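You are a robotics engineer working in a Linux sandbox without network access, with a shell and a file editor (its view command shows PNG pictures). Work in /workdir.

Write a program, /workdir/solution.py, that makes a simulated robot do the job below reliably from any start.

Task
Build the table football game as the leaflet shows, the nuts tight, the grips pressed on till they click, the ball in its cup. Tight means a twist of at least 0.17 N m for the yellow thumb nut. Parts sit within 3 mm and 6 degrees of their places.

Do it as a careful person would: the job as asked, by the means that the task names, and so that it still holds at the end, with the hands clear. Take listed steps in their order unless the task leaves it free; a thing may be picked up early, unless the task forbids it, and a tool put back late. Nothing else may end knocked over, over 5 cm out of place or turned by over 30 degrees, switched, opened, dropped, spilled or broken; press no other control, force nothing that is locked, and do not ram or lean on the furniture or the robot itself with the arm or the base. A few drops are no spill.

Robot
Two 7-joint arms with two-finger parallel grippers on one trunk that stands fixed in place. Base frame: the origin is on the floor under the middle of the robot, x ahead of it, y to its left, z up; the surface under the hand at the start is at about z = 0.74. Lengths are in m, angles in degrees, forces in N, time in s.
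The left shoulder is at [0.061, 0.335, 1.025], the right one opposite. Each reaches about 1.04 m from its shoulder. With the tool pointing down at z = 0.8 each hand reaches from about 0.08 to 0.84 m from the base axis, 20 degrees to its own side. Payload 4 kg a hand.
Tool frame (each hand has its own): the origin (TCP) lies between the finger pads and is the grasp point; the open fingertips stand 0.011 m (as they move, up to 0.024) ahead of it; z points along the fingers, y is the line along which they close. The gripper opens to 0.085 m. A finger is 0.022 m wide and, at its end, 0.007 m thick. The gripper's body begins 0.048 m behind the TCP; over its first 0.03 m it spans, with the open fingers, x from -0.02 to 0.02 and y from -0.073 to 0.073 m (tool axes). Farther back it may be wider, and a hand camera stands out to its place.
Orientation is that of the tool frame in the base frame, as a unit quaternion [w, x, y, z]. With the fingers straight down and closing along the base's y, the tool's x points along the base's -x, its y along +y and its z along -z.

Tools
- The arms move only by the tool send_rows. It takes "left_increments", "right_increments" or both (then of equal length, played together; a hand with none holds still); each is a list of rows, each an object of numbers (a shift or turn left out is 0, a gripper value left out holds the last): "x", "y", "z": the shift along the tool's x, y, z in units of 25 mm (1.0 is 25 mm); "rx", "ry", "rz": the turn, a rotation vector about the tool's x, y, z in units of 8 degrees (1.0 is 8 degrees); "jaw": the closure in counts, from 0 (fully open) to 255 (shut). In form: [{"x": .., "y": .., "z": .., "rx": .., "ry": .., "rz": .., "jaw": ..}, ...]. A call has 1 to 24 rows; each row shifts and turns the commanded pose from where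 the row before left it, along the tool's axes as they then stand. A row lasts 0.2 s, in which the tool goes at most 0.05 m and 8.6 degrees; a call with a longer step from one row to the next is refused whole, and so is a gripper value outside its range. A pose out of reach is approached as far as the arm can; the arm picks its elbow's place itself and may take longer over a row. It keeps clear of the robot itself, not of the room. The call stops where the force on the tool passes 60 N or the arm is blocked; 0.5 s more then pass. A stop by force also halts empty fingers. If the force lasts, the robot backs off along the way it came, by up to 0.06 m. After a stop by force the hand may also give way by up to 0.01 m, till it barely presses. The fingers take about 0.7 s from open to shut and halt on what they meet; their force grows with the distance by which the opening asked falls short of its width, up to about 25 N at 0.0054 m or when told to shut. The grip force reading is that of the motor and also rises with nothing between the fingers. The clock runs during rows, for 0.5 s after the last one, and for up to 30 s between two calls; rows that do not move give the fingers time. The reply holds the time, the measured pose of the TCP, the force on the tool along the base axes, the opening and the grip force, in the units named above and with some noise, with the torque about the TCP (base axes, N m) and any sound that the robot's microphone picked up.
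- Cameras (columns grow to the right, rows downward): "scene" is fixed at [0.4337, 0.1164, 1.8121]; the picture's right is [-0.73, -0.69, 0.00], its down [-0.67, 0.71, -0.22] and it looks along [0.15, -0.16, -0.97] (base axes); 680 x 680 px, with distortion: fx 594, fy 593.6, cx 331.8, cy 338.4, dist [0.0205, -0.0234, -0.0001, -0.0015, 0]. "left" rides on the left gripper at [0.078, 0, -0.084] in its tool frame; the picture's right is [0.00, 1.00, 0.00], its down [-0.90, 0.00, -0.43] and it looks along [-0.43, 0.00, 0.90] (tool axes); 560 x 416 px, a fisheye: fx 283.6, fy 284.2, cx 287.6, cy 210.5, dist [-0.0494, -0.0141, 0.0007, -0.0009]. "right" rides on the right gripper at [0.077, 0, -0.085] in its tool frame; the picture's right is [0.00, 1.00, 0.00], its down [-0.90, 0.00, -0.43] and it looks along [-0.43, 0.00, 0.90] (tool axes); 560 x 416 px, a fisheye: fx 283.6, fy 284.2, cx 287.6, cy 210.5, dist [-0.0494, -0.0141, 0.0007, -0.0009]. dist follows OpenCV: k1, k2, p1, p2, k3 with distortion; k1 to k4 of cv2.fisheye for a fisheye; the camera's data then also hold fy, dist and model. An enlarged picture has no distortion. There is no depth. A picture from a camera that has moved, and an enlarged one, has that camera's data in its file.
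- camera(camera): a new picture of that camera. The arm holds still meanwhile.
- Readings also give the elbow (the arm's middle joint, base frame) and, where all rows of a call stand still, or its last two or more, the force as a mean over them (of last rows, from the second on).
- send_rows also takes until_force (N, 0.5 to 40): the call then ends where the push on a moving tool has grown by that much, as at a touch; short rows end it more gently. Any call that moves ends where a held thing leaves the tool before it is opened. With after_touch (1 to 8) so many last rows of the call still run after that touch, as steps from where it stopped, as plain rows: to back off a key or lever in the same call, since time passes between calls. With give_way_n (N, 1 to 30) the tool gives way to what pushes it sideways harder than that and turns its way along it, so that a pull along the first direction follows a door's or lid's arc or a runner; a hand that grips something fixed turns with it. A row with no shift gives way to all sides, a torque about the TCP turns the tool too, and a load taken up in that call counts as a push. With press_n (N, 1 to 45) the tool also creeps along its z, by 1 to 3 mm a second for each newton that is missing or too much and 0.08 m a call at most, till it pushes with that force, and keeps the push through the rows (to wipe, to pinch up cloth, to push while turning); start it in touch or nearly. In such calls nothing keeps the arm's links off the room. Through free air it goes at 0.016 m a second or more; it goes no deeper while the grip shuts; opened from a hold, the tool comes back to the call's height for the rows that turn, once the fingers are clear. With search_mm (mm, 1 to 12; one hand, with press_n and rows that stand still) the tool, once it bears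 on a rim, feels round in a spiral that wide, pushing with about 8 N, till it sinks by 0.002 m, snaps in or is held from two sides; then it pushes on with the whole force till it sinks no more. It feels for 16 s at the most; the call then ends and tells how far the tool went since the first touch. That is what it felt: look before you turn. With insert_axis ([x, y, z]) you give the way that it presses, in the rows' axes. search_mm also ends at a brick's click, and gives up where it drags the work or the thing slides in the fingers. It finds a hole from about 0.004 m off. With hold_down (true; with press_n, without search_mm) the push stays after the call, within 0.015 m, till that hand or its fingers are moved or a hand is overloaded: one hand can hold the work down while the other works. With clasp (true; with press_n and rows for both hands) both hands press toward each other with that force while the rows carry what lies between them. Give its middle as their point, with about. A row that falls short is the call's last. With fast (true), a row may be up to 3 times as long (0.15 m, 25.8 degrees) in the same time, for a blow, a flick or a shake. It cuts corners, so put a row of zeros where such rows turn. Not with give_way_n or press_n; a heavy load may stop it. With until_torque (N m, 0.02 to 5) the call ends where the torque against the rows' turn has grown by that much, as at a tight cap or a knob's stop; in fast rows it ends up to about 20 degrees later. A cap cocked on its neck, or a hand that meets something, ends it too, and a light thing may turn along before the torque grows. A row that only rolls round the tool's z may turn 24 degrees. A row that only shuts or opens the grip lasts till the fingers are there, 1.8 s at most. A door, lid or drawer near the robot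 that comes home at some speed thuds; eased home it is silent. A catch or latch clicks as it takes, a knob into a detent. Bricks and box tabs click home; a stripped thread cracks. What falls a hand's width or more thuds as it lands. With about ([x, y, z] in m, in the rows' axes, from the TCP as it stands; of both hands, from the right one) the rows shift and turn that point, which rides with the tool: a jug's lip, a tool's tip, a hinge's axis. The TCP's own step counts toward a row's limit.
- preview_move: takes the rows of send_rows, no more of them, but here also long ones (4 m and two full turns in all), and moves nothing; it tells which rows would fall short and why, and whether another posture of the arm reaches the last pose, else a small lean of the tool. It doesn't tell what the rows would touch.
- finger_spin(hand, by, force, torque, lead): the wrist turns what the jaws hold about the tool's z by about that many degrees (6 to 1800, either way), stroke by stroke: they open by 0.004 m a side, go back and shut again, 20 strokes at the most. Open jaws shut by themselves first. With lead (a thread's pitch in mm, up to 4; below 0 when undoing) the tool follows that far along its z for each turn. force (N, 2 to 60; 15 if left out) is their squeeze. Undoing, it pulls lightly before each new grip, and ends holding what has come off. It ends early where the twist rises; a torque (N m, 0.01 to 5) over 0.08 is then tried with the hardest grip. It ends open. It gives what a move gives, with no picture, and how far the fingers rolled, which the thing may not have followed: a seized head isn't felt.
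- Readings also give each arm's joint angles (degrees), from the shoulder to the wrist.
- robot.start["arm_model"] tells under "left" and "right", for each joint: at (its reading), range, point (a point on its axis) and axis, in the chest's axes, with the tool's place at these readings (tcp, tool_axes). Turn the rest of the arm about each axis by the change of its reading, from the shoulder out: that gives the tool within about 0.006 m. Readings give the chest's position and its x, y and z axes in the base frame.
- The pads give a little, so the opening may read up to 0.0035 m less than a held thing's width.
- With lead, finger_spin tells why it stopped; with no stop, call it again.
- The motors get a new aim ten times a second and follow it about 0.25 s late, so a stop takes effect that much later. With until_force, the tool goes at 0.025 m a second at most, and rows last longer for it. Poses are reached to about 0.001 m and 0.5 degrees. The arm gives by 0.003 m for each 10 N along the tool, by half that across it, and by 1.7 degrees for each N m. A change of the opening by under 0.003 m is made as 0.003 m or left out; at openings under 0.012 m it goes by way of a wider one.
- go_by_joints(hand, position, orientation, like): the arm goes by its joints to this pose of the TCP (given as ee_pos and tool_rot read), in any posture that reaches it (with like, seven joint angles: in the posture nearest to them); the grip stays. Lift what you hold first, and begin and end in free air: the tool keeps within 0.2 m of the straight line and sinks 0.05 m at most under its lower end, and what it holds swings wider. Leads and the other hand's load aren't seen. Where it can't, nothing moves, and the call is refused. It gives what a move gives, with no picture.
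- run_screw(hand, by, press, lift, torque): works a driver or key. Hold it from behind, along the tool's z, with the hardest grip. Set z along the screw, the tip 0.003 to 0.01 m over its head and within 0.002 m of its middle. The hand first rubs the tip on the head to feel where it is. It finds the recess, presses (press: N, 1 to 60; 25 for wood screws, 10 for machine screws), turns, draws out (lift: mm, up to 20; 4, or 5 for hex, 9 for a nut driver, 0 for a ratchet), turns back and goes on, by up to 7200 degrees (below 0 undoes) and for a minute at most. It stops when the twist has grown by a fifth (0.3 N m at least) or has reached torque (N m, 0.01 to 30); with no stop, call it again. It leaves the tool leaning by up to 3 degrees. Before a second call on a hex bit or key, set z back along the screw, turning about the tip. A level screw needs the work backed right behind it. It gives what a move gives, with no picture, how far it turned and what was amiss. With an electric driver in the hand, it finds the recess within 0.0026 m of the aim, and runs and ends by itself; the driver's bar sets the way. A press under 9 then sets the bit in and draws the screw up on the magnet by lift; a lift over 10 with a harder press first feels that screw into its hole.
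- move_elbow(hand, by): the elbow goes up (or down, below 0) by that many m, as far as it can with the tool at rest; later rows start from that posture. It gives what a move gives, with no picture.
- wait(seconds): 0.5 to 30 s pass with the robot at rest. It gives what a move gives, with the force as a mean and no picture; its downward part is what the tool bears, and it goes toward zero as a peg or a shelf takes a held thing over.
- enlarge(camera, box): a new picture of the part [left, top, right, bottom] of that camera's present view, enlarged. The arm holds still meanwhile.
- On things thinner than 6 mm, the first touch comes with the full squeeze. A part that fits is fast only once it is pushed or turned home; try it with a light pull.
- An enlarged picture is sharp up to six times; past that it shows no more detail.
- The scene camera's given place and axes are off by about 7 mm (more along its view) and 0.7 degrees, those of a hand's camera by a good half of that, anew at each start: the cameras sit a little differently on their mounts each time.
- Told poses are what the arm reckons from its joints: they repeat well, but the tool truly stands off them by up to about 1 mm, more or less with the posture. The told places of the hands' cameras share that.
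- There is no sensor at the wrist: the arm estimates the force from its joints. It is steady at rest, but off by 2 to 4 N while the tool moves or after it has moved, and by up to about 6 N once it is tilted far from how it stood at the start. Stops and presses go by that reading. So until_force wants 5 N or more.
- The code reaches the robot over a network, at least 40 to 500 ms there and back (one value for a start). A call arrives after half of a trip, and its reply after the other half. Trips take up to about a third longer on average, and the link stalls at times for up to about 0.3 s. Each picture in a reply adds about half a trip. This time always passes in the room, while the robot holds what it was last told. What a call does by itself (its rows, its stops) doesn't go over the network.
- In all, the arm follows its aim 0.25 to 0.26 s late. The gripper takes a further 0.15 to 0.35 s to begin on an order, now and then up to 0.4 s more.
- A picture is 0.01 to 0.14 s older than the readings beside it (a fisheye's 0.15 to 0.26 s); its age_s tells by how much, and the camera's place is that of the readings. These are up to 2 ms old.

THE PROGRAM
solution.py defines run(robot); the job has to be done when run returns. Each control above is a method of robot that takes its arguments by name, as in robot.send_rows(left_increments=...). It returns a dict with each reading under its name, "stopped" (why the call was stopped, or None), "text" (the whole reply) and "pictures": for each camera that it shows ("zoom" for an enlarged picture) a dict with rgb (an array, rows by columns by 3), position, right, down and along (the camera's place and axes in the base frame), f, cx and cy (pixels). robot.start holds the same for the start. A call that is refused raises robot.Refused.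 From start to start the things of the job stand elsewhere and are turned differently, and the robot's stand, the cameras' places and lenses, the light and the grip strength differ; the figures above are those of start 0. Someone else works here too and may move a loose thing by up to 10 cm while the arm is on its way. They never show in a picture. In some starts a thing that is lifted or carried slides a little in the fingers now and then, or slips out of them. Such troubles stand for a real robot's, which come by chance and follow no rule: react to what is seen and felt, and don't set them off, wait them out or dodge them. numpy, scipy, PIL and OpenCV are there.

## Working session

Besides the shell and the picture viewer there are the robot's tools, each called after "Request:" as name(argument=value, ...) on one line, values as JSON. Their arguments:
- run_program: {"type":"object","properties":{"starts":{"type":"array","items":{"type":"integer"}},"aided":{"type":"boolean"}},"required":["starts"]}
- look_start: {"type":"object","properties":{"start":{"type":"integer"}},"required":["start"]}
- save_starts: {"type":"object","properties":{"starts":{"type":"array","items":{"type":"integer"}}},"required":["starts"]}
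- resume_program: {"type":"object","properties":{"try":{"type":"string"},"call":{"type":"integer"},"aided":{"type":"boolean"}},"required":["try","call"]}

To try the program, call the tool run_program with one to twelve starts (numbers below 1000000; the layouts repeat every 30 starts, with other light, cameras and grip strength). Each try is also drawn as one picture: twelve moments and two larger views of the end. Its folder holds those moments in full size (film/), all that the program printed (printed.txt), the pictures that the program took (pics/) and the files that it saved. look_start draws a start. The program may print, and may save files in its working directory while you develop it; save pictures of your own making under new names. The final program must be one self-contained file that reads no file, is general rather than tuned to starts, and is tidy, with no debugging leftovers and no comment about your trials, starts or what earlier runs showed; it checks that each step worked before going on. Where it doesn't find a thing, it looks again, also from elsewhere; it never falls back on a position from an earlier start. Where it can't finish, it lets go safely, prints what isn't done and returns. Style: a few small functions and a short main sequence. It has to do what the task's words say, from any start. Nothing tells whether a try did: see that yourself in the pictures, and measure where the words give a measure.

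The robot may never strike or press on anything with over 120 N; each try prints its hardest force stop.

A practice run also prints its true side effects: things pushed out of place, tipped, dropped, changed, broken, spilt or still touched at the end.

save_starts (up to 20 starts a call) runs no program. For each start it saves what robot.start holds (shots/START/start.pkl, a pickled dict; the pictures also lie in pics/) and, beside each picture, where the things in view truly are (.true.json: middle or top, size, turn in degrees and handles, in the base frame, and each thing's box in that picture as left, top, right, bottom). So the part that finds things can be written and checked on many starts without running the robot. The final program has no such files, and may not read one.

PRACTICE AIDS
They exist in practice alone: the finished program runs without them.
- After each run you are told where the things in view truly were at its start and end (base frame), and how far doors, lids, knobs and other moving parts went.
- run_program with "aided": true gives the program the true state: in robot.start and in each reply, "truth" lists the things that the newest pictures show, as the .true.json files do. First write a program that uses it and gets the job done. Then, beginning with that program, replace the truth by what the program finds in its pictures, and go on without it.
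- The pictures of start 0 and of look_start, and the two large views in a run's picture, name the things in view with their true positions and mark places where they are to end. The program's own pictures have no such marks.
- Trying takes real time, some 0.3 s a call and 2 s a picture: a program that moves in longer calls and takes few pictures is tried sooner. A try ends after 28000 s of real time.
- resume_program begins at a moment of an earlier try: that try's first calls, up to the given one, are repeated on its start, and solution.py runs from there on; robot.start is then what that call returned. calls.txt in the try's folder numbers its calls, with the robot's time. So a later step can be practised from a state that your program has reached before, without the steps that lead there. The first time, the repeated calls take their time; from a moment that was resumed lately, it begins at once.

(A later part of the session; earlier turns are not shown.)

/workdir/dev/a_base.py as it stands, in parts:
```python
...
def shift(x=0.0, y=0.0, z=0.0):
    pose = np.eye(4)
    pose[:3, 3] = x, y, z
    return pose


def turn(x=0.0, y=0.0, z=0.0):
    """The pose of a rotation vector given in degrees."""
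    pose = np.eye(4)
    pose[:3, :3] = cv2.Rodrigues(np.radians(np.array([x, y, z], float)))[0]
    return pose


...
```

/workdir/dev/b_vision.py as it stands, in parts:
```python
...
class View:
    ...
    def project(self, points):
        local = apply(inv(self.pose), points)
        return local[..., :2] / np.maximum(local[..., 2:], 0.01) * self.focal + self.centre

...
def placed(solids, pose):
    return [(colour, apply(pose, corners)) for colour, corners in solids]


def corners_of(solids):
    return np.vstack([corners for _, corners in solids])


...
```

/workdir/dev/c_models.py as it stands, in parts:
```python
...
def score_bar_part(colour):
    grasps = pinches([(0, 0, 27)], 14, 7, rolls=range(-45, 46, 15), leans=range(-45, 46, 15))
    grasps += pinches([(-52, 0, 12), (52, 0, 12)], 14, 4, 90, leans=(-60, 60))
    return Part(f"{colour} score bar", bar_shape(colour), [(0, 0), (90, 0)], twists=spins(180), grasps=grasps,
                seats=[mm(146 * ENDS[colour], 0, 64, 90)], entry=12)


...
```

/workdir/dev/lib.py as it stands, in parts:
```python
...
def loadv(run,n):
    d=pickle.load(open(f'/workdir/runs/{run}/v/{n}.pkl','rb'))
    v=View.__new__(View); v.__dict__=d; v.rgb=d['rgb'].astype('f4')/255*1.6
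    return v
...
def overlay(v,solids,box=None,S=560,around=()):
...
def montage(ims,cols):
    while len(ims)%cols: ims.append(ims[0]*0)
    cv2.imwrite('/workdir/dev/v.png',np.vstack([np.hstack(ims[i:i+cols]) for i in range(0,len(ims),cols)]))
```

```bash
cd /workdir/dev; cat f_steps.py z_run.py
```

```text
# ---------------------------------------------------------------- making room

def work_place(shop):
    """Where both hands reach all of the cabinet from straight above."""
    edge = LOW[0] + CELL * shop.top[:, cells([0.5, -0.06])[1]].argmax()
    yaw = heading(shop.cabinet.pose)
    return shift(max(0.51, edge + 0.078), -0.058, TABLE) @ turn(z=yaw + wrap(90 - yaw, 180))


def drag_path(start, end):
    """Poses of the cabinet on its way; it turns only once it has left its neighbours."""
    spin = wrap(heading(end) - heading(start))
    return [shift(*start[:3, 3] * (1 - part) + end[:3, 3] * part) @ turn(z=heading(start) + spin * max(0, part - 0.15) / 0.85)
            for part in np.linspace(0, 1, 14)]


def reserved(shop):
    """The cells that the cabinet, its rods and the fingers round it will need."""
    end = work_place(shop)
    solids = [solid for pose in drag_path(shop.cabinet.pose, end) for solid in placed(shop.cabinet.shape, pose)]
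    solids += placed([box("hidden", (-125, 125), (-200, 200), (0, 1)), box("hidden", (-190, 190), (-110, 110), (0, 1))], end)
    return grown((footprint(solids, LOW, SIZE) > 0).astype(np.uint8), 0.016)


def clear_way(shop):
    """Put aside what lies where the cabinet will go; tells whether there was anything."""
    parts = lying_on(shop, reserved(shop))
    for part in parts:
        set_down(*fetch(shop, part, aside(shop, part)))
    return bool(parts)


def overview(shop, arm, yaw):
    """A view of all of the cabinet, with the hand turned about so."""
    poses = [overhead(arm, downward([*shop.cabinet.pose[:2, 3], TABLE + 0.18], part * yaw) @ shift(x=-0.05)) for part in (1, 0.8, 0)]
    travel(arm, next((pose for pose in poses if arm.posture(pose, 10, 4) is not None), poses[-1]))
    return look(arm)


def sight_cabinet(shop, views):
    cabinet, bare = shop.cabinet, cabinet_shape()
    log_before = cabinet.pose
    for search in (0.012, 0.003):
        around = shop.solids(cabinet) + cabinet.solids()[len(bare):]
        cabinet.pose, share, _ = fit(views, bare, cabinet.pose, FLAT, around, search)
    log("cabinet", share, cabinet.pose, (inv(log_before) @ cabinet.pose)[:3, 3] * 1000, rotvec(inv(log_before) @ cabinet.pose)[2])
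    if share < 0.45:
        cabinet.lose()
        raise Trouble("the cabinet isn't where it was")


def drag(shop):
    """Pull the cabinet to the work place by the wall that leads the way."""
    cabinet = shop.cabinet
    path = drag_path(cabinet.pose, work_place(shop))
    way = (path[-1] - path[0])[:2, 3] / gap(path[0], path[-1])[0]
    grasps = pinches([(x, y, 52) for x in (-65, 65) for y in (-86, 86)], 12, 14, leans=(0,))
    grasps += pinches([(x, y, 52) for x in (-146, 146) for y in (-52, 52)], 12, 14, 90, leans=(0,))
    options = []
    for arm in shop.arms.values():
        room = Room(arm, shop, shop.solids(cabinet))
        for grasp in grasps:
            levers = [(pose @ grasp.tool - pose)[:2, 3] for pose in path]
            astray = np.mean([np.linalg.norm(lever / np.linalg.norm(lever) - way) for lever in levers])
            options.append((sum(room.cost(pose @ grasp.tool, 30) for pose in path[::6]) / 3 + 3 * astray, arm, grasp))
    cost, arm, grasp = min(options, key=lambda option: option[0])
    log("drag", cost, arm.side, grasp.tool, path[0], path[-1])
    if cost == np.inf:
        raise Trouble("the cabinet is out of reach")
    shop.use(arm.side).jaws(28)
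    travel(arm, cabinet.pose @ grasp.tool @ shift(z=-0.09))
    sight_cabinet(shop, [look(arm)])
    cabinet.lose()
    arm.check(arm.move(cabinet.last @ grasp.tool, until_force=8), "no way down to the cabinet's wall")
    arm.jaws(0)
    if not 0.008 < arm.opening < 0.016:
        raise Trouble("the fingers missed the cabinet's wall")
    arm.move(*[pose @ grasp.tool for pose in path], step=0.008, until_force=30)
    cabinet.last = arm.pose @ inv(grasp.tool)
    arm.jaws(28)
    arm.move(arm.aim @ shift(z=-0.06))
    cabinet.pose = study(shop, cabinet, cabinet.last)[1]
    need(cabinet)


def make_room(shop):
    """Bring the cabinet to the work place, unless it is there, and fit the cameras to it anew."""
    drags = 0
    for near, square in ((0.02, 8), (0.01, 4), (0.012, 5)):
        distance, angle = gap(shop.cabinet.pose, work_place(shop))
        if distance < near and angle < square:
            break
        for _ in range(3):
            if clear_way(shop):
                review(shop)
                need(shop.cabinet)
        drag(shop)
        drags += 1
    for side in shop.arms if drags else ():
        calibrate(shop, shop.use(side), [], shop.cabinet.pose[:3, 3] + 0.17 * UP)


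# ---------------------------------------------------------------- mounting

def free_seats(shop, part):
    taken = [other.seat for other in shop.parts if other.seat is not None and other.kind == part.kind]
    return [seat for seat in part.seats if not any(np.allclose(seat, other) for other in taken)]


def seating(shop, part, arm):
    """The stop at the part's free seats; a rod that lies on its side may go in askew, to be righted there."""
    bare = placed(cabinet_shape(), shop.cabinet.pose) + shop.rack.solids()
    room = Room(arm, shop, bare, care=0.15, back=max(0.06, part.entry + 0.025))
    steepest = {"nut": 1, "rod": 35}.get(part.kind, 22)
    slants = [(0, np.eye(4))] + [(10, turn(x=roll)) for roll in (-60, 60) if part.kind == "rod"]
    poses = [(effort, shop.cabinet.pose @ seat @ slanted) for seat in free_seats(shop, part) for effort, slanted in slants]

    def rate(tool, grasp):
        inward = (shop.cabinet.pose - tool)[:2, 3]
        cost = room.cost(tool, grasp.width + 4, steepest) + 0.3 * (1 - tool[:2, 0] @ inward / (np.linalg.norm(inward) + 0.03))
        if part.kind == "grip" and cost < np.inf:
            outward = -np.sign(inward @ shop.cabinet.pose[:2, 1]) * shop.cabinet.pose[:3, 1]
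            cost += room.cost(shift(*0.045 * outward) @ tool, grasp.width + 4)
        return cost + (grasp.width == 42)
    return [Stop(part, poses, rate)]


def bring(shop, part):
    """Take the part; gives the arm and the pose in the cabinet that it is bound for."""
    arm, pose = fetch(shop, part, lambda arm: seating(shop, part, arm))
    return arm, inv(shop.cabinet.pose) @ pose


def aim_at(shop, arm, place, height):
    """Look at the cabinet from above and from over a place in it, and at the load."""
    hover = shift(z=height) @ shop.cabinet.pose @ place @ inv(arm.held)
    above = overview(shop, arm, heading(hover))
    travel(arm, hover)
    sight_cabinet(shop, [above, look(arm)])
    inspect_hold(arm)
    travel(arm, shift(z=height) @ shop.cabinet.pose @ place @ inv(arm.held))


def feel_in(arm, start, home, slack, backing=None):
    """Push the load from a start till the tool is home; where it bears too soon, try again a little to each side."""
    way = (home - start)[:3, 3] / gap(start, home)[0]
    across = np.cross(way, home[:3, 1])
    for count in range(26):
        offset = turn(*way * 137.5 * count)[:3, :3] @ across * 0.0007 * np.sqrt(count) / np.linalg.norm(across)
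        if count:
            arm.move(shift(*offset) @ start)
        if count and backing:
            backing.regain(arm.reply)
        arm.move(shift(*offset + 0.003 * way) @ home, step=0.002, until_force=8 if count else 6)
        short = (home - arm.pose)[:3, 3] @ way
        log("feel", count, 1000 * short, 1000 * (arm.pose[:3, 3] - home[:3, 3]), arm.force, backing.pose if backing else "")
        if short < slack:
            return True
    return False


def lower(shop, arm, place, proud=0.0):
    """Set the load down into a place, or so far proud of it."""
    part, slack = arm.load, {"goal": 0.04, "ball": 0.007}.get(arm.load.kind, 0.002)
    aim_at(shop, arm, place, part.entry + 0.025)
    above, home = (shift(z=height) @ shop.cabinet.pose @ place @ inv(arm.held) for height in (part.entry + 0.004, proud))
    arm.check(arm.move(above, until_force=7), f"no way down with the {part.name}")
    arm.trim(above)
    if not feel_in(arm, above, home, slack):
        shop.cabinet.lose()
        raise Trouble(f"the {part.name} doesn't go in")


def take_seat(shop, part, pose):
    """Count the part as mounted if this pose is at one of its seats; a rod may swing a little there."""
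    twists = [turn(x=roll) for roll in (-10, -5, 0, 5, 10)] if part.kind == "rod" else part.twists
    for seat in free_seats(shop, part):
        misses = [gap(shop.cabinet.pose @ seat @ twist, pose) for twist in twists]
        if any(distance < 0.003 and (angle < 5 or part.kind == "ball") for distance, angle in misses):
            part.seat, part.pose = seat, None
            shop.cabinet.shape = shop.cabinet.shape + placed(part.shape, seat)
            return True
    return False


def leave(shop, arm, place):
    """Let go of the load and see that it sits in its seat."""
    part = arm.load
    release(arm)
    close, *views = look(arm, placed(part.shape, part.last)), look(arm), overview(shop, arm, heading(arm.aim))
    for view in views:
        view.blind += masked(placed(part.shape, part.last))
    sight_cabinet(shop, views)
    pose, around = shop.cabinet.pose @ place, shop.solids()
    if part.kind == "ball":
        quality = tint(close.rgb[close.draw(placed(part.shape, pose) + around) == COLOURS.index("white")], "white").mean() - 0.3
    else:
        pose = fit([close], part.shape, pose, [3, 3, 0.3, 5 if part.kind == "rod" else 0.5, 0.5, 2], around, 0.004)[0]
        quality = close.agreement(placed(part.shape, pose), around)
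    log("seated", part.name, quality, (inv(shop.cabinet.pose @ place) @ pose)[:3, 3] * 1000, rotvec(inv(shop.cabinet.pose @ place) @ pose))
    if quality < 0.3 or not take_seat(shop, part, pose):
        raise Trouble(f"the {part.name} isn't seen to sit right")


def fasten(shop, arm, place):
    """Let go of a load that has been felt or heard to be fast in its place."""
    part = arm.load
    take_seat(shop, part, shop.cabinet.pose @ place)
    release(arm)


def mount(shop, part):
    if not take_seat(shop, part, part.pose):
        arm, place = bring(shop, part)
        lower(shop, arm, place)
        leave(shop, arm, place)


def spin(arm, by, **options):
    """Turn the load till it is tight or off, or has gone round by about so much; gives how far it went."""
    rolled = 0
    while abs(rolled) < abs(by):
        arm.take(arm.robot.finger_spin(hand=arm.side, by=np.sign(by) * 1800, lead=np.sign(by) * PITCH, **options))
        arm.aim, rolled = arm.pose, rolled + max(abs(arm.reply["fingers rolled"]), 30)
        show(arm, "spin")
        if arm.reply["stopped"]:
            break
    return rolled


PITCH, SNUG, TIGHT = 1.0, 0.3, 0.22


def screw_nut(shop, part):
    """Run a nut down till it is snug or, if the fingers slip before that, at least tight."""
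    arm, place = bring(shop, part)
    lower(shop, arm, place, 0.006)
    if (inv(shop.cabinet.pose @ place) @ arm.pose @ arm.held)[2, 3] < 0.004:
        raise Trouble("the thumb nut misses its stud")
    rolled = spin(arm, 2400, torque=SNUG)
    if not arm.reply["stopped"]:
        rolled += spin(arm, 900, torque=TIGHT)
    ending = arm.reply["stopped"] or ""
    log("rolled", rolled, ending)
    if "torque asked" in ending and rolled > 1800:
        return fasten(shop, arm, place)
    if "nothing" in ending:
        part.last, arm.load = arm.pose @ arm.held, None
    else:
        spin(arm, -rolled - 720)
        arm.jaws(0)
    raise Trouble("the thumb nut doesn't run down its stud")


def back_rod(shop, arm, rod):
    """Set the hand's shut fingers behind the rod's plain end; gives the poses on its way back."""
    room, home = Room(arm, shop, shop.solids(shop.cabinet)), shop.cabinet.pose @ rod.seat
    stops = [grasp.tool for grasp in pinches([(-123, 0, 0)], 0, 10, rolls=(-35, -25, 25, 35), leans=(0,))]
    stop = min((stop for stop in stops if (home @ stop)[1, 2] * arm.sign < 0), key=lambda stop: room.cost(home @ mm(x=-20) @ stop, 0))
    behind = home @ mm(x=-20) @ stop
    log("back", room.cost(behind, 0), behind)
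    arm.jaws(0)
    travel(arm, shift(z=0.05) @ behind)
    arm.check(arm.move(behind, home @ stop, until_force=8), f"no way to the end of the {rod.name}")
    arm.trim(home @ stop)
    show(arm, "rod backed")
    return behind, shift(z=0.05) @ behind


def squeeze(arm, other, axis):
    """Push both hands toward each other, a little at a time, until the grip clicks."""
    aims = arm.aim, other.aim
    for hand, way in [(arm, -0.003), (other, 0.003)] * 8:
        if clicked(arm, other):
            break
        hand.push(way * axis)
        log("squeeze", hand.side, hand.pose, hand.force)
        if hand.reply["stopped"] or abs(hand.force @ axis) > 32:
            break
    for part in (0.3, 0.5, 1):
        for hand, aim in zip((arm, other), aims):
            hand.push(part * (aim[:3, 3] - hand.aim[:3, 3]))


def clicked(*arms):
    return any(sound in arm.sounds for arm in arms for sound in ("snap", "click"))


def press_grip(shop, part):
    arm, place = bring(shop, part)
    other = next(hand for hand in shop.arms.values() if hand is not arm)
    rod = min((rod for rod in shop.parts if rod.kind == "rod"), key=lambda rod: abs(rod.seat[0, 3] - place[0, 3]))
    aim_at(shop, arm, place @ mm(x=45), 0.04)
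    clear, near, home = (shop.cabinet.pose @ place @ mm(x=out) @ inv(arm.held) for out in (45, 27, 0))
    arm.check(arm.move(clear, near, until_force=8), f"no way to the tip of the {rod.name}")
    arm.trim(near)
    away, axis = back_rod(shop, other, rod), (shop.cabinet.pose @ place)[:3, 0]
    arm.sounds = other.sounds = ""
    if feel_in(arm, near, shift(*0.004 * axis) @ home, 0.005, other):
        squeeze(arm, other, axis)
    if not clicked(arm, other):
        arm.move(near, clear, step=0.004, until_force=15)
        other.move(*away)
        shop.cabinet.lose()
        raise Trouble(f"the {part.name} doesn't click")
    arm.trim(home)
    fasten(shop, arm, place)
    other.move(*away)


# ---------------------------------------------------------------- the job

def let_go(shop):
    """Leave both hands empty and clear; a load goes back to where it was taken from."""
    for arm in shop.arms.values():
        if arm.load is None:
            arm.jaws(1000 * arm.opening + 10)
        if arm.aim[2, 3] < CLEAR + 0.03 and not arm.move(shift(z=0.06) @ arm.aim, until_force=12) and arm.load:
            release(arm)
    for arm in shop.arms.values():
        if arm.load is not None:
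            touch_down(shop.use(arm.side), arm.source)
            release(arm)


def prepare(shop, part):
    """Have the cabinet at the work place, and count the part out of the rack if it is in it."""
    need(shop.cabinet)
    make_room(shop)
    if part.berth is not None:
        need(shop.rack)
        part.pose, part.berth = shop.rack.pose @ part.berth, None
        shop.stock()
    need(part)


def persist(shop, part):
    """Mount a part; after a mishap, let go, look for what is lost and begin again."""
    job = {"nut": screw_nut, "grip": press_grip}.get(part.kind, mount)
    for attempt in range(8):
        try:
            if attempt:
                let_go(shop)
            if shop.top is None:
                survey(shop)
                save(shop, "survey")
            elif attempt:
                review(shop)
            if part.seat is None:
                prepare(shop, part)
                job(shop, part)
            return True
        except (Trouble, shop.robot.Refused) as trouble:
            print(f"{part.name}: {trouble}")
            log("TROUBLE", trouble)
            strict(trouble)
            shop.retries += 1
    return False
def stand_clear(shop):
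    for _ in range(3):
        try:
            let_go(shop)
            shop.use("left")
            return park(shop.arms["left"])
        except (Trouble, shop.robot.Refused) as trouble:
            print(f"standing clear: {trouble}")


def run(robot):
    shop = Shop(robot)
    for part in shop.parts:
        if not persist(shop, part):
            break
    stand_clear(shop)
    missing = [part.name for part in shop.parts if part.seat is None]
    print("Not mounted: " + ", ".join(missing) if missing else "The game is built.")
```

```bash
cd /workdir/dev; cat dbg.py x4.py x5.py x6.py x7.py sim2.py lib.py
```

```text
import pickle, time, os
_LOG = open('log.txt', 'w')
_T = {'robot': None, 'n': 0, 't': 0}
def _fmt(v):
    if isinstance(v, np.ndarray) and v.shape == (4, 4):
        s = np.linalg.norm(slant(v))
        return '[%.1f %.1f %.1f y%.1f%s]' % (*(v[:3, 3] * 1000), heading(v), ' s%.1f' % s if s > 0.05 else '')
    if isinstance(v, (float, np.floating)): return '%.4g' % v
    if isinstance(v, np.ndarray): return str(np.round(v, 2))
    if isinstance(v, tuple): return '(' + ','.join(map(_fmt, v)) + ')'
    return str(v)
def log(*a):
    print('#%d t%.0f' % (_T['n'], _T['t']), *map(_fmt, a), file=_LOG, flush=True)
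def show(a, tag='', cond=True):
    if not cond: return
    r = a.reply
    extra = [l[:400] for l in r['text'].split('\n') if not l.startswith(('left_', 'right_', 'time_s', 'chest', 'left joints', 'right joints', 'stopped'))]
    log(tag, a.side[0], a.pose, 'off', ((a.pose[:3, 3] - a.aim[:3, 3]) * 1000).round(1), 'F', a.force, 'T', r[a.side + '_torque'], 'o', a.opening, r[a.side + '_grasp_force'], 'J', a.joints.round().astype(int), r['stopped'] and r['stopped'][:200], *extra)
class Spy:
    def __init__(self, robot, first=0):
        self.r = robot; self.start = robot.start; self.Refused = robot.Refused; _T['n'] = first
        if not first: _T['start'] = dict(robot.start, pictures={k: dict(v, rgb=None) for k, v in robot.start['pictures'].items()})
    def __getattr__(self, name):
        f = getattr(self.r, name)
        def call(**k):
            _T['n'] += 1
            r = f(**k)
            _T['t'] = r.get('time_s', _T['t'])
            if name == 'finger_spin' and not _T.get('keys'): _T['keys'] = 1; log('KEYS', [k for k in r if not k.startswith(('left', 'right'))])
            if 'truth' in r: _T['truth'] = r['truth']
            t = r.get('text', '')
            if r.get('stopped') and 'as was asked' not in r['stopped'] and 'torque asked' not in r['stopped'] and 'it sank' not in r['stopped']: log('STOPPED', r['stopped'][:250])
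            for l in t.split('\n'):
                if l.lower().startswith(('sound', 'heard', 'microphone')): log('SOUND', l[:150])
            return r
        return call
_look = look
def look(arm, at=None, margin=25):
    before = arm.pose; v = _look(arm, at, margin)
    print(_T['n'], arm.side[0], int(arm.load is not None), _fmt((inv(before) @ arm.pose)[:3, 3] * 1000), _fmt(rotvec(inv(before) @ arm.pose)), _fmt(arm.pose), file=open('drift.txt', 'a'))
    os.makedirs('v', exist_ok=True)
    q = View.__new__(View); q.__dict__ = dict(v.__dict__); q.rgb = (np.clip(v.rgb / 1.6, 0, 1) * 255).astype('u1')
    pickle.dump(dict(q.__dict__, tool=arm.pose, side=arm.side), open('v/%d.pkl' % _T['n'], 'wb'))
    return v
def save(shop, name):
    ps = [shop.cabinet, shop.rack] + shop.parts
    d = dict(start=_T['start'], n=_T['n'], top=shop.top, backdrop=shop.backdrop.astype('f2'), retries=shop.retries,
             parts=[(p.pose, p.seat, p.last, p.berth) for p in ps],
             arms={s: {k: v for k, v in a.__dict__.items() if k not in ('robot', 'reply', 'load', 'lens')} for s, a in shop.arms.items()})
    pickle.dump(d, open('state_%s.pkl' % name, 'wb')); log('STATE', name)
def restore(robot, path):
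    d = pickle.load(open('/workdir/runs/' + path, 'rb'))
    spy = Spy(robot, d['n']); spy.start = _T['start'] = d['start']
    shop = Shop(spy)
    shop.top, shop.backdrop, shop.retries = d['top'], d['backdrop'].astype('f4'), d['retries']
    for p, q in zip([shop.cabinet, shop.rack] + shop.parts, d['parts']):
        p.pose, p.seat, p.last, p.berth = q
        if p.seat is not None: shop.cabinet.shape = shop.cabinet.shape + placed(p.shape, p.seat)
    shop.stock()
    for s, a in shop.arms.items():
        a.__dict__.update(d['arms'][s]); a.take(robot.start); a.aim = a.pose
    return shop
_fit = fit
def fit(views, solids, guess, freedom, around=(), search=0.006, mount_freedom=None):
    out = _fit(views, solids, guess, freedom, around, search, mount_freedom)
    if len(views) == 1 or _T.get('all'):
        v = views[-1]; im = np.clip(v.rgb * 190, 0, 255).astype('u1')[:, :, ::-1].copy()
        P, n, c = v.outline(placed(solids, out[0]), around)
        if len(P):
            m, f = v.edges(P, n, c, 3)
            for u, mm_, ff in zip(v.project(P), m, f):
                cv2.circle(im, tuple(np.round(u * 8).astype(int)), 5, (255, 255, 0) if ff and abs(mm_) < 1.5 else (255, 0, 255), -1, shift=3)
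        os.makedirs('f', exist_ok=True); k = 0
        while os.path.exists('f/%d_%d.jpg' % (_T['n'], k)): k += 1
        cv2.imwrite('f/%d_%d.jpg' % (_T['n'], k), im, [1, 92])
    return out
np.set_printoptions(suppress=True, precision=2, linewidth=200)
def strict(t):
    _T['troubles'] = _T.get('troubles', 0) + 1
    if _T['troubles'] > MAXT: raise SystemExit(0)
MAXT = 6
def true_hold(arm):
    tr = _T.get('truth')
    if not tr: return ''
    tr = tr['things'] if isinstance(tr, dict) else tr
    p = arm.pose @ arm.held
    pts = np.vstack([c for _, c in placed(arm.load.shape, p)]); mid = (pts.min(0) + pts.max(0)) / 2
    c = [t for t in tr if arm.load.kind in t['name'] and 'centre' in t]
    if not c: return 'no truth'
    t = min(c, key=lambda t: np.linalg.norm(np.array(t['centre']) - mid))
    return 'TRUE %s %s' % (_fmt(1000 * (np.array(t['centre']) - mid) @ arm.pose[:3, :3]), {k: v for k, v in t.items() if k not in ('name', 'centre', 'box', 'size', 'handles', 'foot_top_z')})
MAXT=5
def run(robot):
    shop=Shop(Spy(robot))
    for i,p in enumerate(shop.parts):
        if not persist(shop,p): return
        save(shop,str(i))
    for a in shop.arms.values(): park(a)
    log('DONE')
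def run(robot):
    shop=Shop(Spy(robot)); rng=np.random.default_rng(1); R={k:[] for k in 'ABCD'}
    for side in ('right','left'):
        arm=shop.use(side)
        for i in range(7):
            t=downward([rng.uniform(.42,.64),rng.uniform(-.2,.08),0.93],rng.uniform(-120,120))
            if arm.posture(t) is None: continue
            for k in 'ABCD':
                travel(arm,shift(*rng.uniform(-.05,.05,2),0.06)@t); arm.move(shift(z=0.025)@t)
                e=lambda z:((arm.pose[:3,3]-t[:3,3]-[0,0,z])*1000)
                tr=[e(.025)]
                if k=='A':
                    arm.move(shift(z=0.004)@t,until_force=7); tr.append(e(.004)); arm.trim(shift(z=0.004)@t); tr.append(e(.004))
                    arm.move(shift(z=-0.005)@arm.aim,step=0.002,until_force=6); tr.append(e(-.001))
                if k=='B':
                    arm.move(shift(z=0.004)@t,until_force=7); tr.append(e(.004))
                    arm.move(shift(z=-0.005)@arm.aim,step=0.002,until_force=6); tr.append(e(-.001))
                if k in 'CD':
                    arm.move(shift(z=0.014)@t,until_force=7); tr.append(e(.014)); last=.014
                    for z in (.009,.004,-.001):
                        d=-e(last)/1000*(1 if k=='C' else .6); d[2]=z-last; last=z
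                        arm.move(shift(*d)@arm.aim,step=0.002,until_force=6); tr.append(e(z))
                log(side,k,*[x.round(1) for x in tr],gap(arm.pose,t)[1])
                R[k].append(np.linalg.norm(tr[-1][:2]))
    for k in R: print(k,np.round(R[k],2),np.mean(R[k]))
MAXT=4
def run(robot):
    shop=restore(robot,'027_start66/state_9.pkl')
    shop.arms['right'].skews=[np.zeros(3)];shop.arms['left'].skews=[np.zeros(3)]
    for i,p in enumerate(shop.parts):
        if p.seat is None:
            if not persist(shop,p): return
            save(shop,str(i))
    for a in shop.arms.values(): park(a)
def run(robot):
    shop=Shop(Spy(robot));arm=shop.arms['right']
    for k in range(6):
        arm.move(shift(z=0.06*(-1)**(k+1))@arm.aim); look(arm)
        if k%2: look(arm)
    arm.move(shift(x=0.05)@arm.aim);look(arm);look(arm)
    print(open('drift.txt').read())
# offline planner check for dropped parts: sim2.py layouts...
import sys,collections
A=sys.argv[1:];sys.argv=sys.argv[:1]
exec(open('/workdir/dev/sim.py').read())
for s in map(int,A):
    shop=make(s);rng=np.random.default_rng(s);o=[];ko=reserved(shop)
    for p in sorted(shop.loose(), key=lambda part: -corners_of(part.shape)[:, 2].max()):
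        if (ko*footprint(p.solids(),LOW,SIZE)).any(): go(shop,p,lambda arm: table_stops(shop,p,arm,p.lies[:1]))
    shop.cabinet.pose=work_place(shop)
    for i,p in enumerate(shop.parts):
        if p.berth is not None: p.pose,p.berth=shop.rack.pose@p.berth,None;shop.stock()
        keep=p.pose
        if i in (0,3,6,8,12,16):
          for k,lie in enumerate(p.lies):
            for _ in range(200):
                t=rng.uniform(0,.6);c=keep[:2,3]*(1-t)+shop.cabinet.pose[:2,3]*t+rng.normal(0,.04,2)
                P=shift(*c,TABLE)@turn(z=rng.uniform(0,360))@lie;fp=footprint(placed(p.shape,P),LOW,SIZE)
                if not (grown(shop.heights(p),.002)*fp).any() and shop.top[cells(c)]: break
            else: continue
            p.pose=P;t=time.time()
            d=(cv2.distanceTransform((shop.heights(p)==0).astype('u1'),cv2.DIST_L2,3)[fp>0].min()*2)
            try: r=go(shop,p,lambda arm: seating(shop,p,arm)) or 'LONG'
            except Trouble: r='FAIL@%.2f,%.2f,gap%d'%(*c,d)
            o.append('%s%d:%s'%(p.kind,k,r if r[0] in 'FL' else r.count('>')))
        p.pose=keep;take_seat(shop,p,shop.cabinet.pose@free_seats(shop,p)[0])
    print(s,*o,flush=True)
import os
_src=''.join(open('/workdir/dev/'+f).read() for f in ('a_base.py','b_vision.py','c_models.py','d_find.py','e_shop.py','f_steps.py'))
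exec(_src)
import pickle
np.set_printoptions(suppress=True, precision=2, linewidth=200)
def log(*a): pass
def show(*a): pass
def loadv(run,n):
    d=pickle.load(open(f'/workdir/runs/{run}/v/{n}.pkl','rb'))
    v=View.__new__(View); v.__dict__=d; v.rgb=d['rgb'].astype('f4')/255*1.6
    return v
def P(x,y,z,yaw): return shift(x/1000,y/1000,z/1000)@turn(z=yaw)
def overlay(v,solids,box=None,S=560,around=()):
    im=np.clip(v.rgb*190,0,255).astype('u1')[:,:,::-1].copy()
    if box is None:
        px=v.project(corners_of(solids)); c=(px.min(0)+px.max(0))/2; r=np.ptp(px,axis=0).max()/2+20; box=(*(c-r),*(c+r))
    k=S/(box[2]-box[0])
    im=cv2.warpAffine(im,np.array([[k,0,-k*box[0]],[0,k,-k*box[1]]]),(S,S),flags=cv2.INTER_CUBIC)
    for col,c in solids:
        h=cv2.convexHull(((v.project(c)-box[:2])*k*8).astype('i4')); cv2.polylines(im,[h],True,(255,255,0),1,cv2.LINE_AA,shift=3)
    return im
def montage(ims,cols):
    while len(ims)%cols: ims.append(ims[0]*0)
    cv2.imwrite('/workdir/dev/v.png',np.vstack([np.hstack(ims[i:i+cols]) for i in range(0,len(ims),cols)]))
```

```bash
cd /workdir; cat dev/sim.py dev/sim3.py; grep -n "STATE 16" -A60 runs/030_start131/log.txt | cut -c1-220 | head -90
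```

```text
# offline planner check: sim.py layouts...
import pickle,glob,sys,json,time
for f in 'a_base b_vision c_models d_find e_shop f_steps'.split(): exec(open('/workdir/dev/'+f+'.py').read())
log=show=save=strict=lambda *a:None
class R: pass
def make(s):
    r=R(); r.start=pickle.load(open('/workdir/shots/%d/start.pkl'%s,'rb'));shop=Shop(r)
    T=[]
    for f in glob.glob('/workdir/shots/%d/pics/*.true.json'%s):
        t=json.load(open(f));t=t['things'] if isinstance(t,dict) else t
        T+=[x for x in t if not any(x['name']==y['name'] and np.allclose(x['centre'],y['centre'],atol=.003) for y in T)]
    edge=0.45 if s in(6,12,16) else 0.40
    g=np.moveaxis(np.indices(SIZE),0,-1)*CELL+LOW;shop.top=((g[...,0]>edge)&(np.abs(g[...,1])<.7)).astype('u1')
    for x in T:
        n=x['name'];P=shift(*x['centre'][:2],TABLE)
        if 'cabinet' in n: shop.cabinet.pose=P@turn(z=x['yaw'])@mm(y=15)
        elif 'ball' in n: shop.rack.pose=P@mm(102)
        else:
            p=next((p for p in shop.loose() if p.pose is None and p.name==n.replace('rod grip','grip')),None)
            if p: p.pose=P@turn(z=x['yaw']+{'bar':90,'grip':-90}.get(p.kind,0))@p.lies[0]
    rng=np.random.default_rng(s)
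    if shop.rack.pose is None: shop.rack.pose=shift(.68,.37,TABLE)
    for p in shop.loose():
        while p.pose is None:
            P=shift(rng.uniform(edge+.04,edge+.44),rng.uniform(-.5,-.15),TABLE)@turn(z=rng.uniform(0,360))@p.lies[0]
            if not (grown(shop.heights(),.025)*footprint(placed(p.shape,P),LOW,SIZE)).any(): p.pose=P
    return shop
def go(shop,p,ends):
    out=''
    for _ in range(5):
        leg=route(shop,p,ends)
        if leg is None: raise Trouble('no way '+p.name)
        arm,g,a,b,last=leg
        out+='%s%d/%d%s'%('' if arm.side==p.side else '!',round(steepness(a@g.tool)),round(steepness(b@g.tool)),'w%d'%g.width if p.kind=='goal' else '')+('' if last else '>')
        p.pose=b
        if last: return out
if __name__=='__main__':
  for s in map(int,sys.argv[1:]):
    t=time.time();shop=make(s);o=[]
    try:
        ko=reserved(shop)
        for p in sorted(shop.loose(), key=lambda part: -corners_of(part.shape)[:, 2].max()):
            if (ko*footprint(p.solids(),LOW,SIZE)).any(): o.append('clr:'+p.kind+go(shop,p,lambda arm: table_stops(shop,p,arm,p.lies[:1])))
        shop.cabinet.pose=shift(.009,-.004 if s%2 else .004)@work_place(shop)@turn(z=3 if s%4<2 else -3);o.append('| y%d'%heading(shop.cabinet.pose))
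        for p in shop.parts:
            if p.berth is not None: p.pose,p.berth=shop.rack.pose@p.berth,None;shop.stock()
            o.append(p.kind+go(shop,p,lambda arm: seating(shop,p,arm)))
            assert take_seat(shop,p,p.pose)
            if p.kind=='grip':
                rod=min((r for r in shop.parts if r.kind=='rod'),key=lambda r:abs(r.seat[0,3]-p.seat[0,3]));arm=shop.arms['left']
                room,home=Room(arm,shop,shop.solids(shop.cabinet)),shop.cabinet.pose@rod.seat
                c=min(room.cost(home@mm(x=-20)@g.tool,0) for g in pinches([(-123,0,0)],0,10,rolls=(-35,-25,25,35),leans=(0,)) if (home@g.tool)[1,2]<0);o.append('b%.1f'%c)
    except Trouble as e: o.append('FAIL '+str(e))
    print(s,'%ds'%(time.time()-t),' '.join(x for x in o if not(x.endswith('0/0') and x[-4].isalpha()) and not x.endswith('goal0/0w61') and not x in('b0.8','b0.9')),flush=True)
# clear_way with things moved at random, using the real top/backdrop of earlier runs: sim3.py RUN...
import sys
A=sys.argv[1:];sys.argv=sys.argv[:1]
exec(open('/workdir/dev/sim.py').read())
def load(run):
    d=pickle.load(open('/workdir/runs/%s/state_survey.pkl'%run,'rb'));r=R();r.start=d['start'];shop=Shop(r)
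    shop.top,shop.backdrop=d['top'],d['backdrop'].astype('f4')
    for p,q in zip([shop.cabinet,shop.rack]+shop.parts,d['parts']): p.pose=q[0]
    return shop
def fetch_sim(shop,p,ends,tag):
    for _ in range(8):
        covered=(over(shop,p,True)*footprint(p.solids(),LOW,SIZE)).any()
        leg=None if covered else route(shop,p,ends)
        if leg:
            p.pose=leg[3]
            if leg[4]: return True
            tag.append('>');continue
        for o in lying_on(shop,grown(footprint(p.solids(),LOW,SIZE),.03)):
            if o is not p and route(shop,o,aside(shop,o)): tag.append('U');fetch_sim(shop,o,aside(shop,o),tag);break
        else:
            for o in [p]+[o for o in lying_on(shop,grown(footprint(p.solids(),LOW,SIZE),.03)) if o is not p]:
                w=way_out(shop,o)
                if w is not None: break
            if w is None: break
            tag.append('S');o.pose=shift(*w)@o.pose
    tag.append(' FAIL %s %s'%(p.name,p.pose[:2,3].round(2)));return False
if __name__=='__main__':
  for run in A:
    out=[]
    for k in range(4):
        shop=load(run);rng=np.random.default_rng(k);tag=[]
        for p in [shop.parts[6],shop.parts[7]]+list(rng.choice(shop.loose(),2)):
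            for _ in range(50):
                P=shift(*rng.uniform(-.06,.06,2))@p.pose@turn(z=rng.uniform(-15,15));fp=footprint(placed(p.shape,P),LOW,SIZE)
                if not (grown(shop.heights(p),.004)*fp).any() and shop.top[fp>0].all(): p.pose=P;break
        for p in lying_on(shop,reserved(shop)): fetch_sim(shop,p,aside(shop,p),tag)
        out.append(''.join(tag) or '.')
    print(run,out,flush=True)
333:#774 t2164 STATE 16
334-#774 t2164 route blue score bar right 0.4387 14 [514.0 -452.0 784.3 y81.5] [511.6 -201.4 848.2 y-0.7] True
335-#777 t2170 inspect blue score bar 0.7264 0 [514.4 -452.2 740.0 y81.4] (0.0004225,0.1016)
336-#781 t2178 grasp blue score bar 0.014 14
337-#783 t2180 hold blue score bar 0.7555 0.9508 0.9505 [ 0.83 -0.07 -0.  ] [ 0.82 -0.06  0.14] -0.2083  [-0.19 -0.5  -0.  ]
338-#784 t2182 STOPPED stopped in row 10 (right hand): the held thing left the tool; the commanded pose is now the measured one
339-#784 t2182 SOUND heard: thud
340-#784 t2182 TROUBLE the blue score bar slipped out of the fingers
341-#806 t2218 review cabinet 0.384
342-#806 t2218 review rack 0.4112
343-#806 t2218 review blue score bar False
344-#815 t2236 locate blue score bar (0.7122,[492.3 -310.5 746.9 y91.7 s90.0]) (0.1429,[516.3 -305.0 740.0 y-89.3]) (0.1241,[458.3 -201.7 758.9 y94.0 s90.0]) tilted (0.2654,[458.0 -201.6 756.5 y98.1 s88.4]) (0.1102,[510.
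345-#815 t2236 route blue score bar right 9.902 14 [516.0 -361.8 767.0 y1.7 s30.0] [556.6 -328.6 762.1 y91.7 s60.0] False
346-#818 t2249 inspect blue score bar 0.5347 0 [492.2 -310.4 746.9 y91.9 s90.0] (0.000138,0.285)
347-#820 t2255 TROUBLE no way down to the blue score bar (stopped in row 3 (right hand): the force on the tool changed by as much as was asked)
348-#845 t2294 review cabinet 0.3858
349-#845 t2294 review rack 0.392
350-#845 t2294 review blue score bar False
351-#854 t2313 locate blue score bar (0.7034,[492.3 -306.1 746.9 y91.4 s90.0]) (0.1835,[511.6 -147.8 758.9 y-2.4 s90.0]) (0.1425,[458.6 -202.5 758.9 y95.1 s90.0]) tilted (0.2623,[510.6 -145.7 751.3 y2.3 s88.2]) (0.1697,[
352-#854 t2313 route blue score bar right 9.901 14 [515.7 -357.6 767.0 y1.4 s30.0] [556.5 -324.8 762.1 y91.4 s60.0] False
353-#859 t2329 inspect blue score bar 0.534 0 [492.2 -305.7 746.9 y91.6 s90.0] (0.000485,0.1593)
354-#861 t2335 TROUBLE no way down to the blue score bar (stopped in row 3 (right hand): the force on the tool changed by as much as was asked)
355-#884 t2372 review cabinet 0.3863
356-#884 t2372 review rack 0.381
357-#884 t2372 review blue score bar False
358-#893 t2390 locate blue score bar (0.7385,[493.1 -302.4 746.9 y92.2 s90.0]) (0.1418,[513.1 -146.5 758.9 y-0.3 s90.0]) (0.1156,[456.7 -199.3 758.9 y88.6 s90.0]) tilted (0.2546,[512.0 -147.0 763.4 y-0.1 s88.8]) (0.09466
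359-#893 t2390 route blue score bar right 9.505 14 [517.3 -353.6 767.0 y2.2 s30.0] [556.7 -322.1 762.1 y92.2 s60.0] False
360-#896 t2403 inspect blue score bar 0.4989 0 [493.0 -301.9 746.9 y92.4 s90.0] (0.0005812,0.2005)
361-#898 t2409 TROUBLE no way down to the blue score bar (stopped in row 3 (right hand): the force on the tool changed by as much as was asked)
362-#923 t2448 review cabinet 0.3748
363-#923 t2448 review rack 0.3552
364-#923 t2448 review blue score bar False
365-#930 t2463 locate blue score bar (0.6886,[492.8 -296.9 746.9 y92.7 s90.0]) (0.1511,[517.0 -300.5 740.0 y92.7]) (0.1052,[459.0 -202.9 758.9 y96.1 s90.0]) tilted (0.7095,[492.9 -297.1 746.3 y92.1 s86.5]) (0.1861,[458.9
366-#930 t2463 route blue score bar right 9.504 14 [517.3 -347.9 767.0 y2.7 s30.0] [556.9 -321.6 762.1 y92.7 s60.0] False
367-#933 t2477 inspect blue score bar 0.4858 0 [492.9 -296.4 746.9 y92.8 s90.0] (0.0005816,0.1323)
368-#935 t2483 TROUBLE no way down to the blue score bar (stopped in row 3 (right hand): the force on the tool changed by as much as was asked)
```

```bash
cd /workdir; grep -n "STATE 16" -A40 runs/030_start128/log.txt | cut -c1-260 | head -42; cd dev; cat > q1.py <<'E'
exec(open('/workdir/dev/lib.py').read())
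import glob
ims=[]
for run,ns in (('030_start131',(811,813,815,818)),):
    have=sorted(int(os.path.basename(f)[:-4]) for f in glob.glob(f'/workdir/runs/{run}/v/*.pkl'))
    print([h for h in have if 800<h<822])
    for n in [h for h in have if 807<h<=818]:
        v=loadv(run,n); b=score_bar_part('blue')
        pose=shift(.4923,-.3105,.7469)@turn(z=91.7)@turn(x=90)
        c=v.project(corners_of(placed(b.shape,pose)));m=(c.min(0)+c.max(0))/2;r=np.ptp(c,axis=0).max()/2+40
        ims.append(overlay(v,[],(*(m-r),*(m+r)),480))
montage(ims,2)
E
python3 q1.py
```

```text
348:#829 t2257 STATE 16
349-#829 t2257 route blue score bar right 1.445 14 [815.0 -307.6 783.7 y-19.1 s15.0] [508.4 -199.3 847.7 y0.5 s15.0] True
350-#832 t2262 inspect blue score bar 0.7862 0 [818.9 -309.7 740.0 y-19.1] (0.0006991,0.001342)
351-#837 t2272 grasp blue score bar 0.0141 14
352-#839 t2274 hold blue score bar 0.8912 0.931 0.9193 [ 0.21 -0.09  0.  ] [ 0.08 -0.03  1.02] -0.5115  [ 0.91 -0.12 -0.  ]
353-#844 t2283 cabinet 0.7042 [511.7 -53.6 740.0 y-89.5] [ 0.3   0.11 -0.  ] -0.00391
354-#845 t2283 hold blue score bar 0.01789 0.1107 0.102 [-3.96  0.05 -0.  ] [-3.66  0.04 -0.8 ] -0.4224  [ 0.96 -0.12 -0.  ]
355-#847 t2285 hold blue score bar 0.007039 0.007039 0.007039 [ 0. -0.  0.] [ 0. -0.  0.] 2.076e-16  [ 0.96 -0.12 -0.  ]
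356-#847 t2285 TROUBLE the blue score bar has slid in the fingers
357-#850 t2294 set down r [816.0 -308.4 780.3 y-18.8 s15.9] off [0.4 0.  1.6] F [-0.1  1.2  3.2] T [-0.23, -0.05, 0.19] o 0.0141 28.9 J [  7  66   8  45  -1  54 -23] None
358-#874 t2332 review cabinet 0.41
359-#874 t2332 review rack 0.4382
360-#874 t2332 review blue score bar False
361-#883 t2350 locate blue score bar (0.6567,[876.9 -317.1 746.9 y-34.3 s90.0]) (0.6383,[846.4 -361.7 746.9 y145.6 s90.0]) (0.276,[861.4 -339.3 740.0 y-34.3]) tilted (0.1437,[651.3 -181.1 807.3 y-175.8 s88.4]) (0.1188,[652.7 -125.4 821.9 y3.4 s89.1])
362-#883 t2350 route blue score bar right 9.391 14 [821.4 -306.0 767.0 y-124.3 s30.0] [759.6 -363.9 762.1 y55.7 s60.0] False
363-#887 t2366 inspect blue score bar 0.6087 0 [878.1 -316.2 746.9 y-34.3 s90.0] (0.001446,0.001139)
364-#889 t2372 TROUBLE no way down to the blue score bar (stopped in row 2 (right hand): the force on the tool changed by as much as was asked)
365-#915 t2413 review cabinet 0.4198
366-#915 t2413 review rack 0.4412
367-#915 t2413 review blue score bar False
368-#922 t2428 locate blue score bar (0.6458,[882.2 -313.8 746.9 y-33.5 s90.0]) (0.2574,[867.5 -335.6 740.0 y-34.2]) (0,None) tilted (0,None)
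369-#922 t2428 route blue score bar right 9.399 14 [826.6 -303.5 767.0 y-123.5 s30.0] [760.3 -359.4 762.1 y56.5 s60.0] False
370-#926 t2443 inspect blue score bar 0.5495 0 [883.3 -312.8 746.9 y-33.6 s90.0] (0.001493,0.07663)
371-#928 t2448 TROUBLE no way down to the blue score bar (stopped in row 2 (right hand): the force on the tool changed by as much as was asked)
372-#952 t2487 review cabinet 0.4338
373-#952 t2487 review rack 0.4118
374-#952 t2487 review blue score bar False
375-#959 t2502 locate blue score bar (0.6353,[861.6 -355.1 746.9 y148.0 s90.0]) (0.6331,[890.2 -309.3 746.9 y-31.9 s90.0]) (0.1879,[875.4 -332.5 740.0 y148.0]) tilted (0,None)
376-#959 t2502 slide blue score bar [-96.   0.   0.] 1.814 right [871.5 -340.3 779.2 y-0.0 s25.0]
377-#962 t2512 pressed r [873.8 -340.2 778.3 y0.1 s24.8] off [0.3 0.  1.4] F [-0.7 -0.9  3.9] T [-0.03, 0.18, 0.03] o 0 23.2 J [ -7  70 -21  43  26  45 -10] None
378-#963 t2513 pressed r [874.1 -340.5 777.6 y0.1 s25.0] off [ 0.6 -0.3  2.7] F [-0.3 -1.4  4.5] T [0.05, 0.2, 0.03] o 0 23.1 J [ -7  71 -21  43  26  45 -10] None
379-#964 t2519 slid r [777.7 -340.7 774.0 y0.1 s24.8] off [ 0.1 -0.2 -0.5] F [-1.1  0.9 -0.4] T [-0.08, -0.15, -0.04] o 0 23 J [-10  58 -17  74  29  27 -20] None
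380-#973 t2536 locate blue score bar (0.6171,[865.4 -353.3 746.9 y148.0 s90.0]) (0.1773,[879.1 -330.2 740.0 y148.2]) (0.02402,[609.9 -202.6 808.9 y91.1 s90.0]) tilted (0.0305,[608.6 -201.1 806.3 y91.5 s89.9]) (0.01254,[603.2 -199.5 822.8 y105.2 s1.2])
381-#973 t2536 slid to [861.6 -355.1 746.9 y148.0 s90.0] [865.4 -353.3 746.9 y148.0 s90.0]
382-#973 t2536 slide blue score bar [-96.   0.   0.] 1.823 right [875.3 -338.4 779.2 y-0.0 s25.0]
383-#976 t2550 pressed r [876.4 -338.6 777.2 y-0.1 s24.7] off [0. 0. 0.] F [-0.8  0.4  0.4] T [-0.14, 0.17, -0.1] o 0 20.9 J [ -5  70 -13  41  16  45  -6] stopped in row 2 (right hand): the force on the tool changed by as much as was asked; the commanded pose 
384-#977 t2551 pressed r [875.9 -338.8 776.8 y-0.1 s24.8] off [-0.5 -0.2  1.6] F [-0.3 -0.6  2.7] T [-0.09, 0.22, -0.04] o 0 21.3 J [ -5  70 -13  42  16  44  -6] None
385-#978 t2556 slid r [780.2 -338.5 776.2 y-0.1 s24.8] off [-0.1  0.   0.5] F [-0.7 -0.6  0.1] T [-0.05, 0.01, -0.1] o 0 21.3 J [ -6  57 -10  73  17  26 -12] None
386-#989 t2578 locate blue score bar (0.6016,[867.3 -351.1 746.9 y148.1 s90.0]) (0.1805,[881.0 -328.0 740.0 y148.2]) (0.007342,[597.5 -198.4 816.0 y-70.8]) tilted (0.007869,[618.7 -190.3 812.7 y-170.1 s2.8]) (0.004898,[599.3 -198.7 815.7 y-68.8 s4.6])
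387-#989 t2578 slid to [865.4 -353.3 746.9 y148.0 s90.0] [867.3 -351.1 746.9 y148.1 s90.0]
388-#989 t2578 slide blue score bar [-96.   0.   0.] 1.828 right [877.2 -336.2 779.2 y-0.0 s25.0]
[802, 804, 806, 809, 813, 815, 818]
```

View /workdir/dev/v.png

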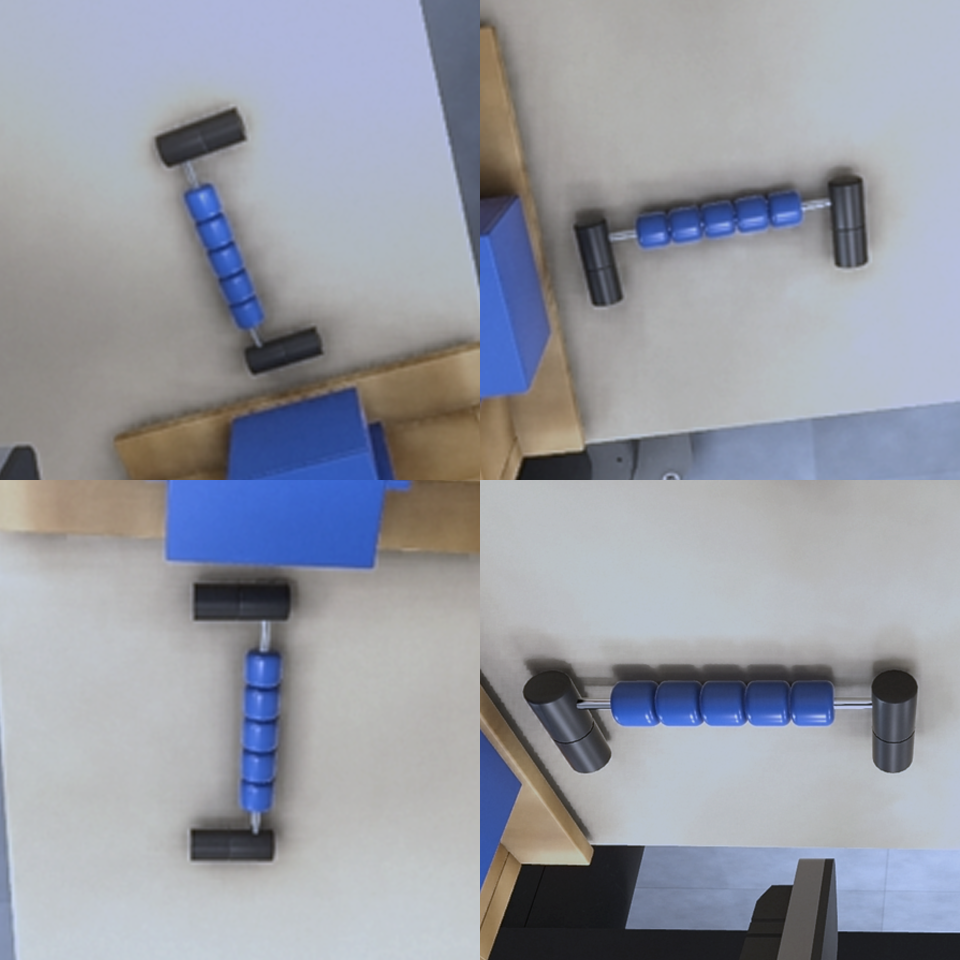

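```bash
cd /workdir/dev; python3 w.py 030_start128 3 400 839 845 847; cat w.py; grep -h "has slid" -B3 ../runs/0{29,30}_start*/log.txt | cut -c1-170
```

```text
# w.py RUN cols size N... : montage of saved views (N) or fit overlays (N_k)
import sys,pickle,cv2,numpy as np
run=sys.argv[1];cols=int(sys.argv[2]);S=int(sys.argv[3]);ims=[]
for n in sys.argv[4:]:
    r=run
    if '/' in n: r,n=n.split('/')
    im=cv2.imread(f'/workdir/runs/{r}/f/{n}.jpg') if '_' in n else np.clip((pickle.load(open(f'/workdir/runs/{r}/v/{n}.pkl','rb'))['rgb'][:,:,::-1]/255*1.3)**0.8*255,0,255).astype('u1')
    im=cv2.resize(im,(S,S),interpolation=cv2.INTER_AREA);cv2.putText(im,n,(4,16),0,0.5,(255,0,255),1);ims.append(im)
while len(ims)%cols: ims.append(ims[0]*0)
cv2.imwrite('/workdir/dev/v.png',np.vstack([np.hstack(ims[i:i+cols]) for i in range(0,len(ims),cols)]))
#472 t1139 hold thumb nut 0.9081 0.9218 0.8994 [-0.17  0.15 -0.  ] [-0.39  0.   -1.91] 4.771 no truth [-0.17 -0.22 -0.  ]
#476 t1148 cabinet 0.6919 [513.1 -59.9 740.0 y89.4] [-0.7   0.95  0.  ] -0.1962
#477 t1148 hold thumb nut 0.106 0.7078 0.9068 [-2.21 -0.09 -0.  ] [-0.65 -0.15 -4.91] 5.682 no truth [-0.17 -0.2  -0.  ]
#477 t1148 TROUBLE the thumb nut has slid in the fingers
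--
#590 t1551 hold thumb nut 0.937 0.9435 0.9273 [ 0.03  0.03 -0.  ] [-0.1   0.06 -2.22] 4.998 no truth [ 0.24 -0.23 -0.  ]
#594 t1559 cabinet 0.7773 [546.8 -55.7 740.0 y-90.9] [0.62 0.26 0.  ] -0.002836
#595 t1559 hold thumb nut 0.08169 0.5745 0.9454 [-2.4   0.14 -0.  ] [ 0.19  0.1  -5.45] 3.208 no truth [ 0.25 -0.22 -0.  ]
#595 t1559 TROUBLE the thumb nut has slid in the fingers
--
#256 t570 inspect blue goal 0.7545 0.198 [586.9 -462.0 740.0 y23.6] (0.0002014,0.2839)
#259 t578 grasp blue goal 0.0608 61
#261 t580 hold blue goal 0.1997 0.5337 0.9742 [ 7.24 -1.78  0.  ] [-2.05  0.34  4.97] 5.68  [ 0.   -0.08  0.  ]
#261 t580 TROUBLE the blue goal has slid in the fingers
--
#844 t2283 cabinet 0.7042 [511.7 -53.6 740.0 y-89.5] [ 0.3   0.11 -0.  ] -0.00391
#845 t2283 hold blue score bar 0.01789 0.1107 0.102 [-3.96  0.05 -0.  ] [-3.66  0.04 -0.8 ] -0.4224  [ 0.96 -0.12 -0.  ]
#847 t2285 hold blue score bar 0.007039 0.007039 0.007039 [ 0. -0.  0.] [ 0. -0.  0.] 2.076e-16  [ 0.96 -0.12 -0.  ]
#847 t2285 TROUBLE the blue score bar has slid in the fingers
```

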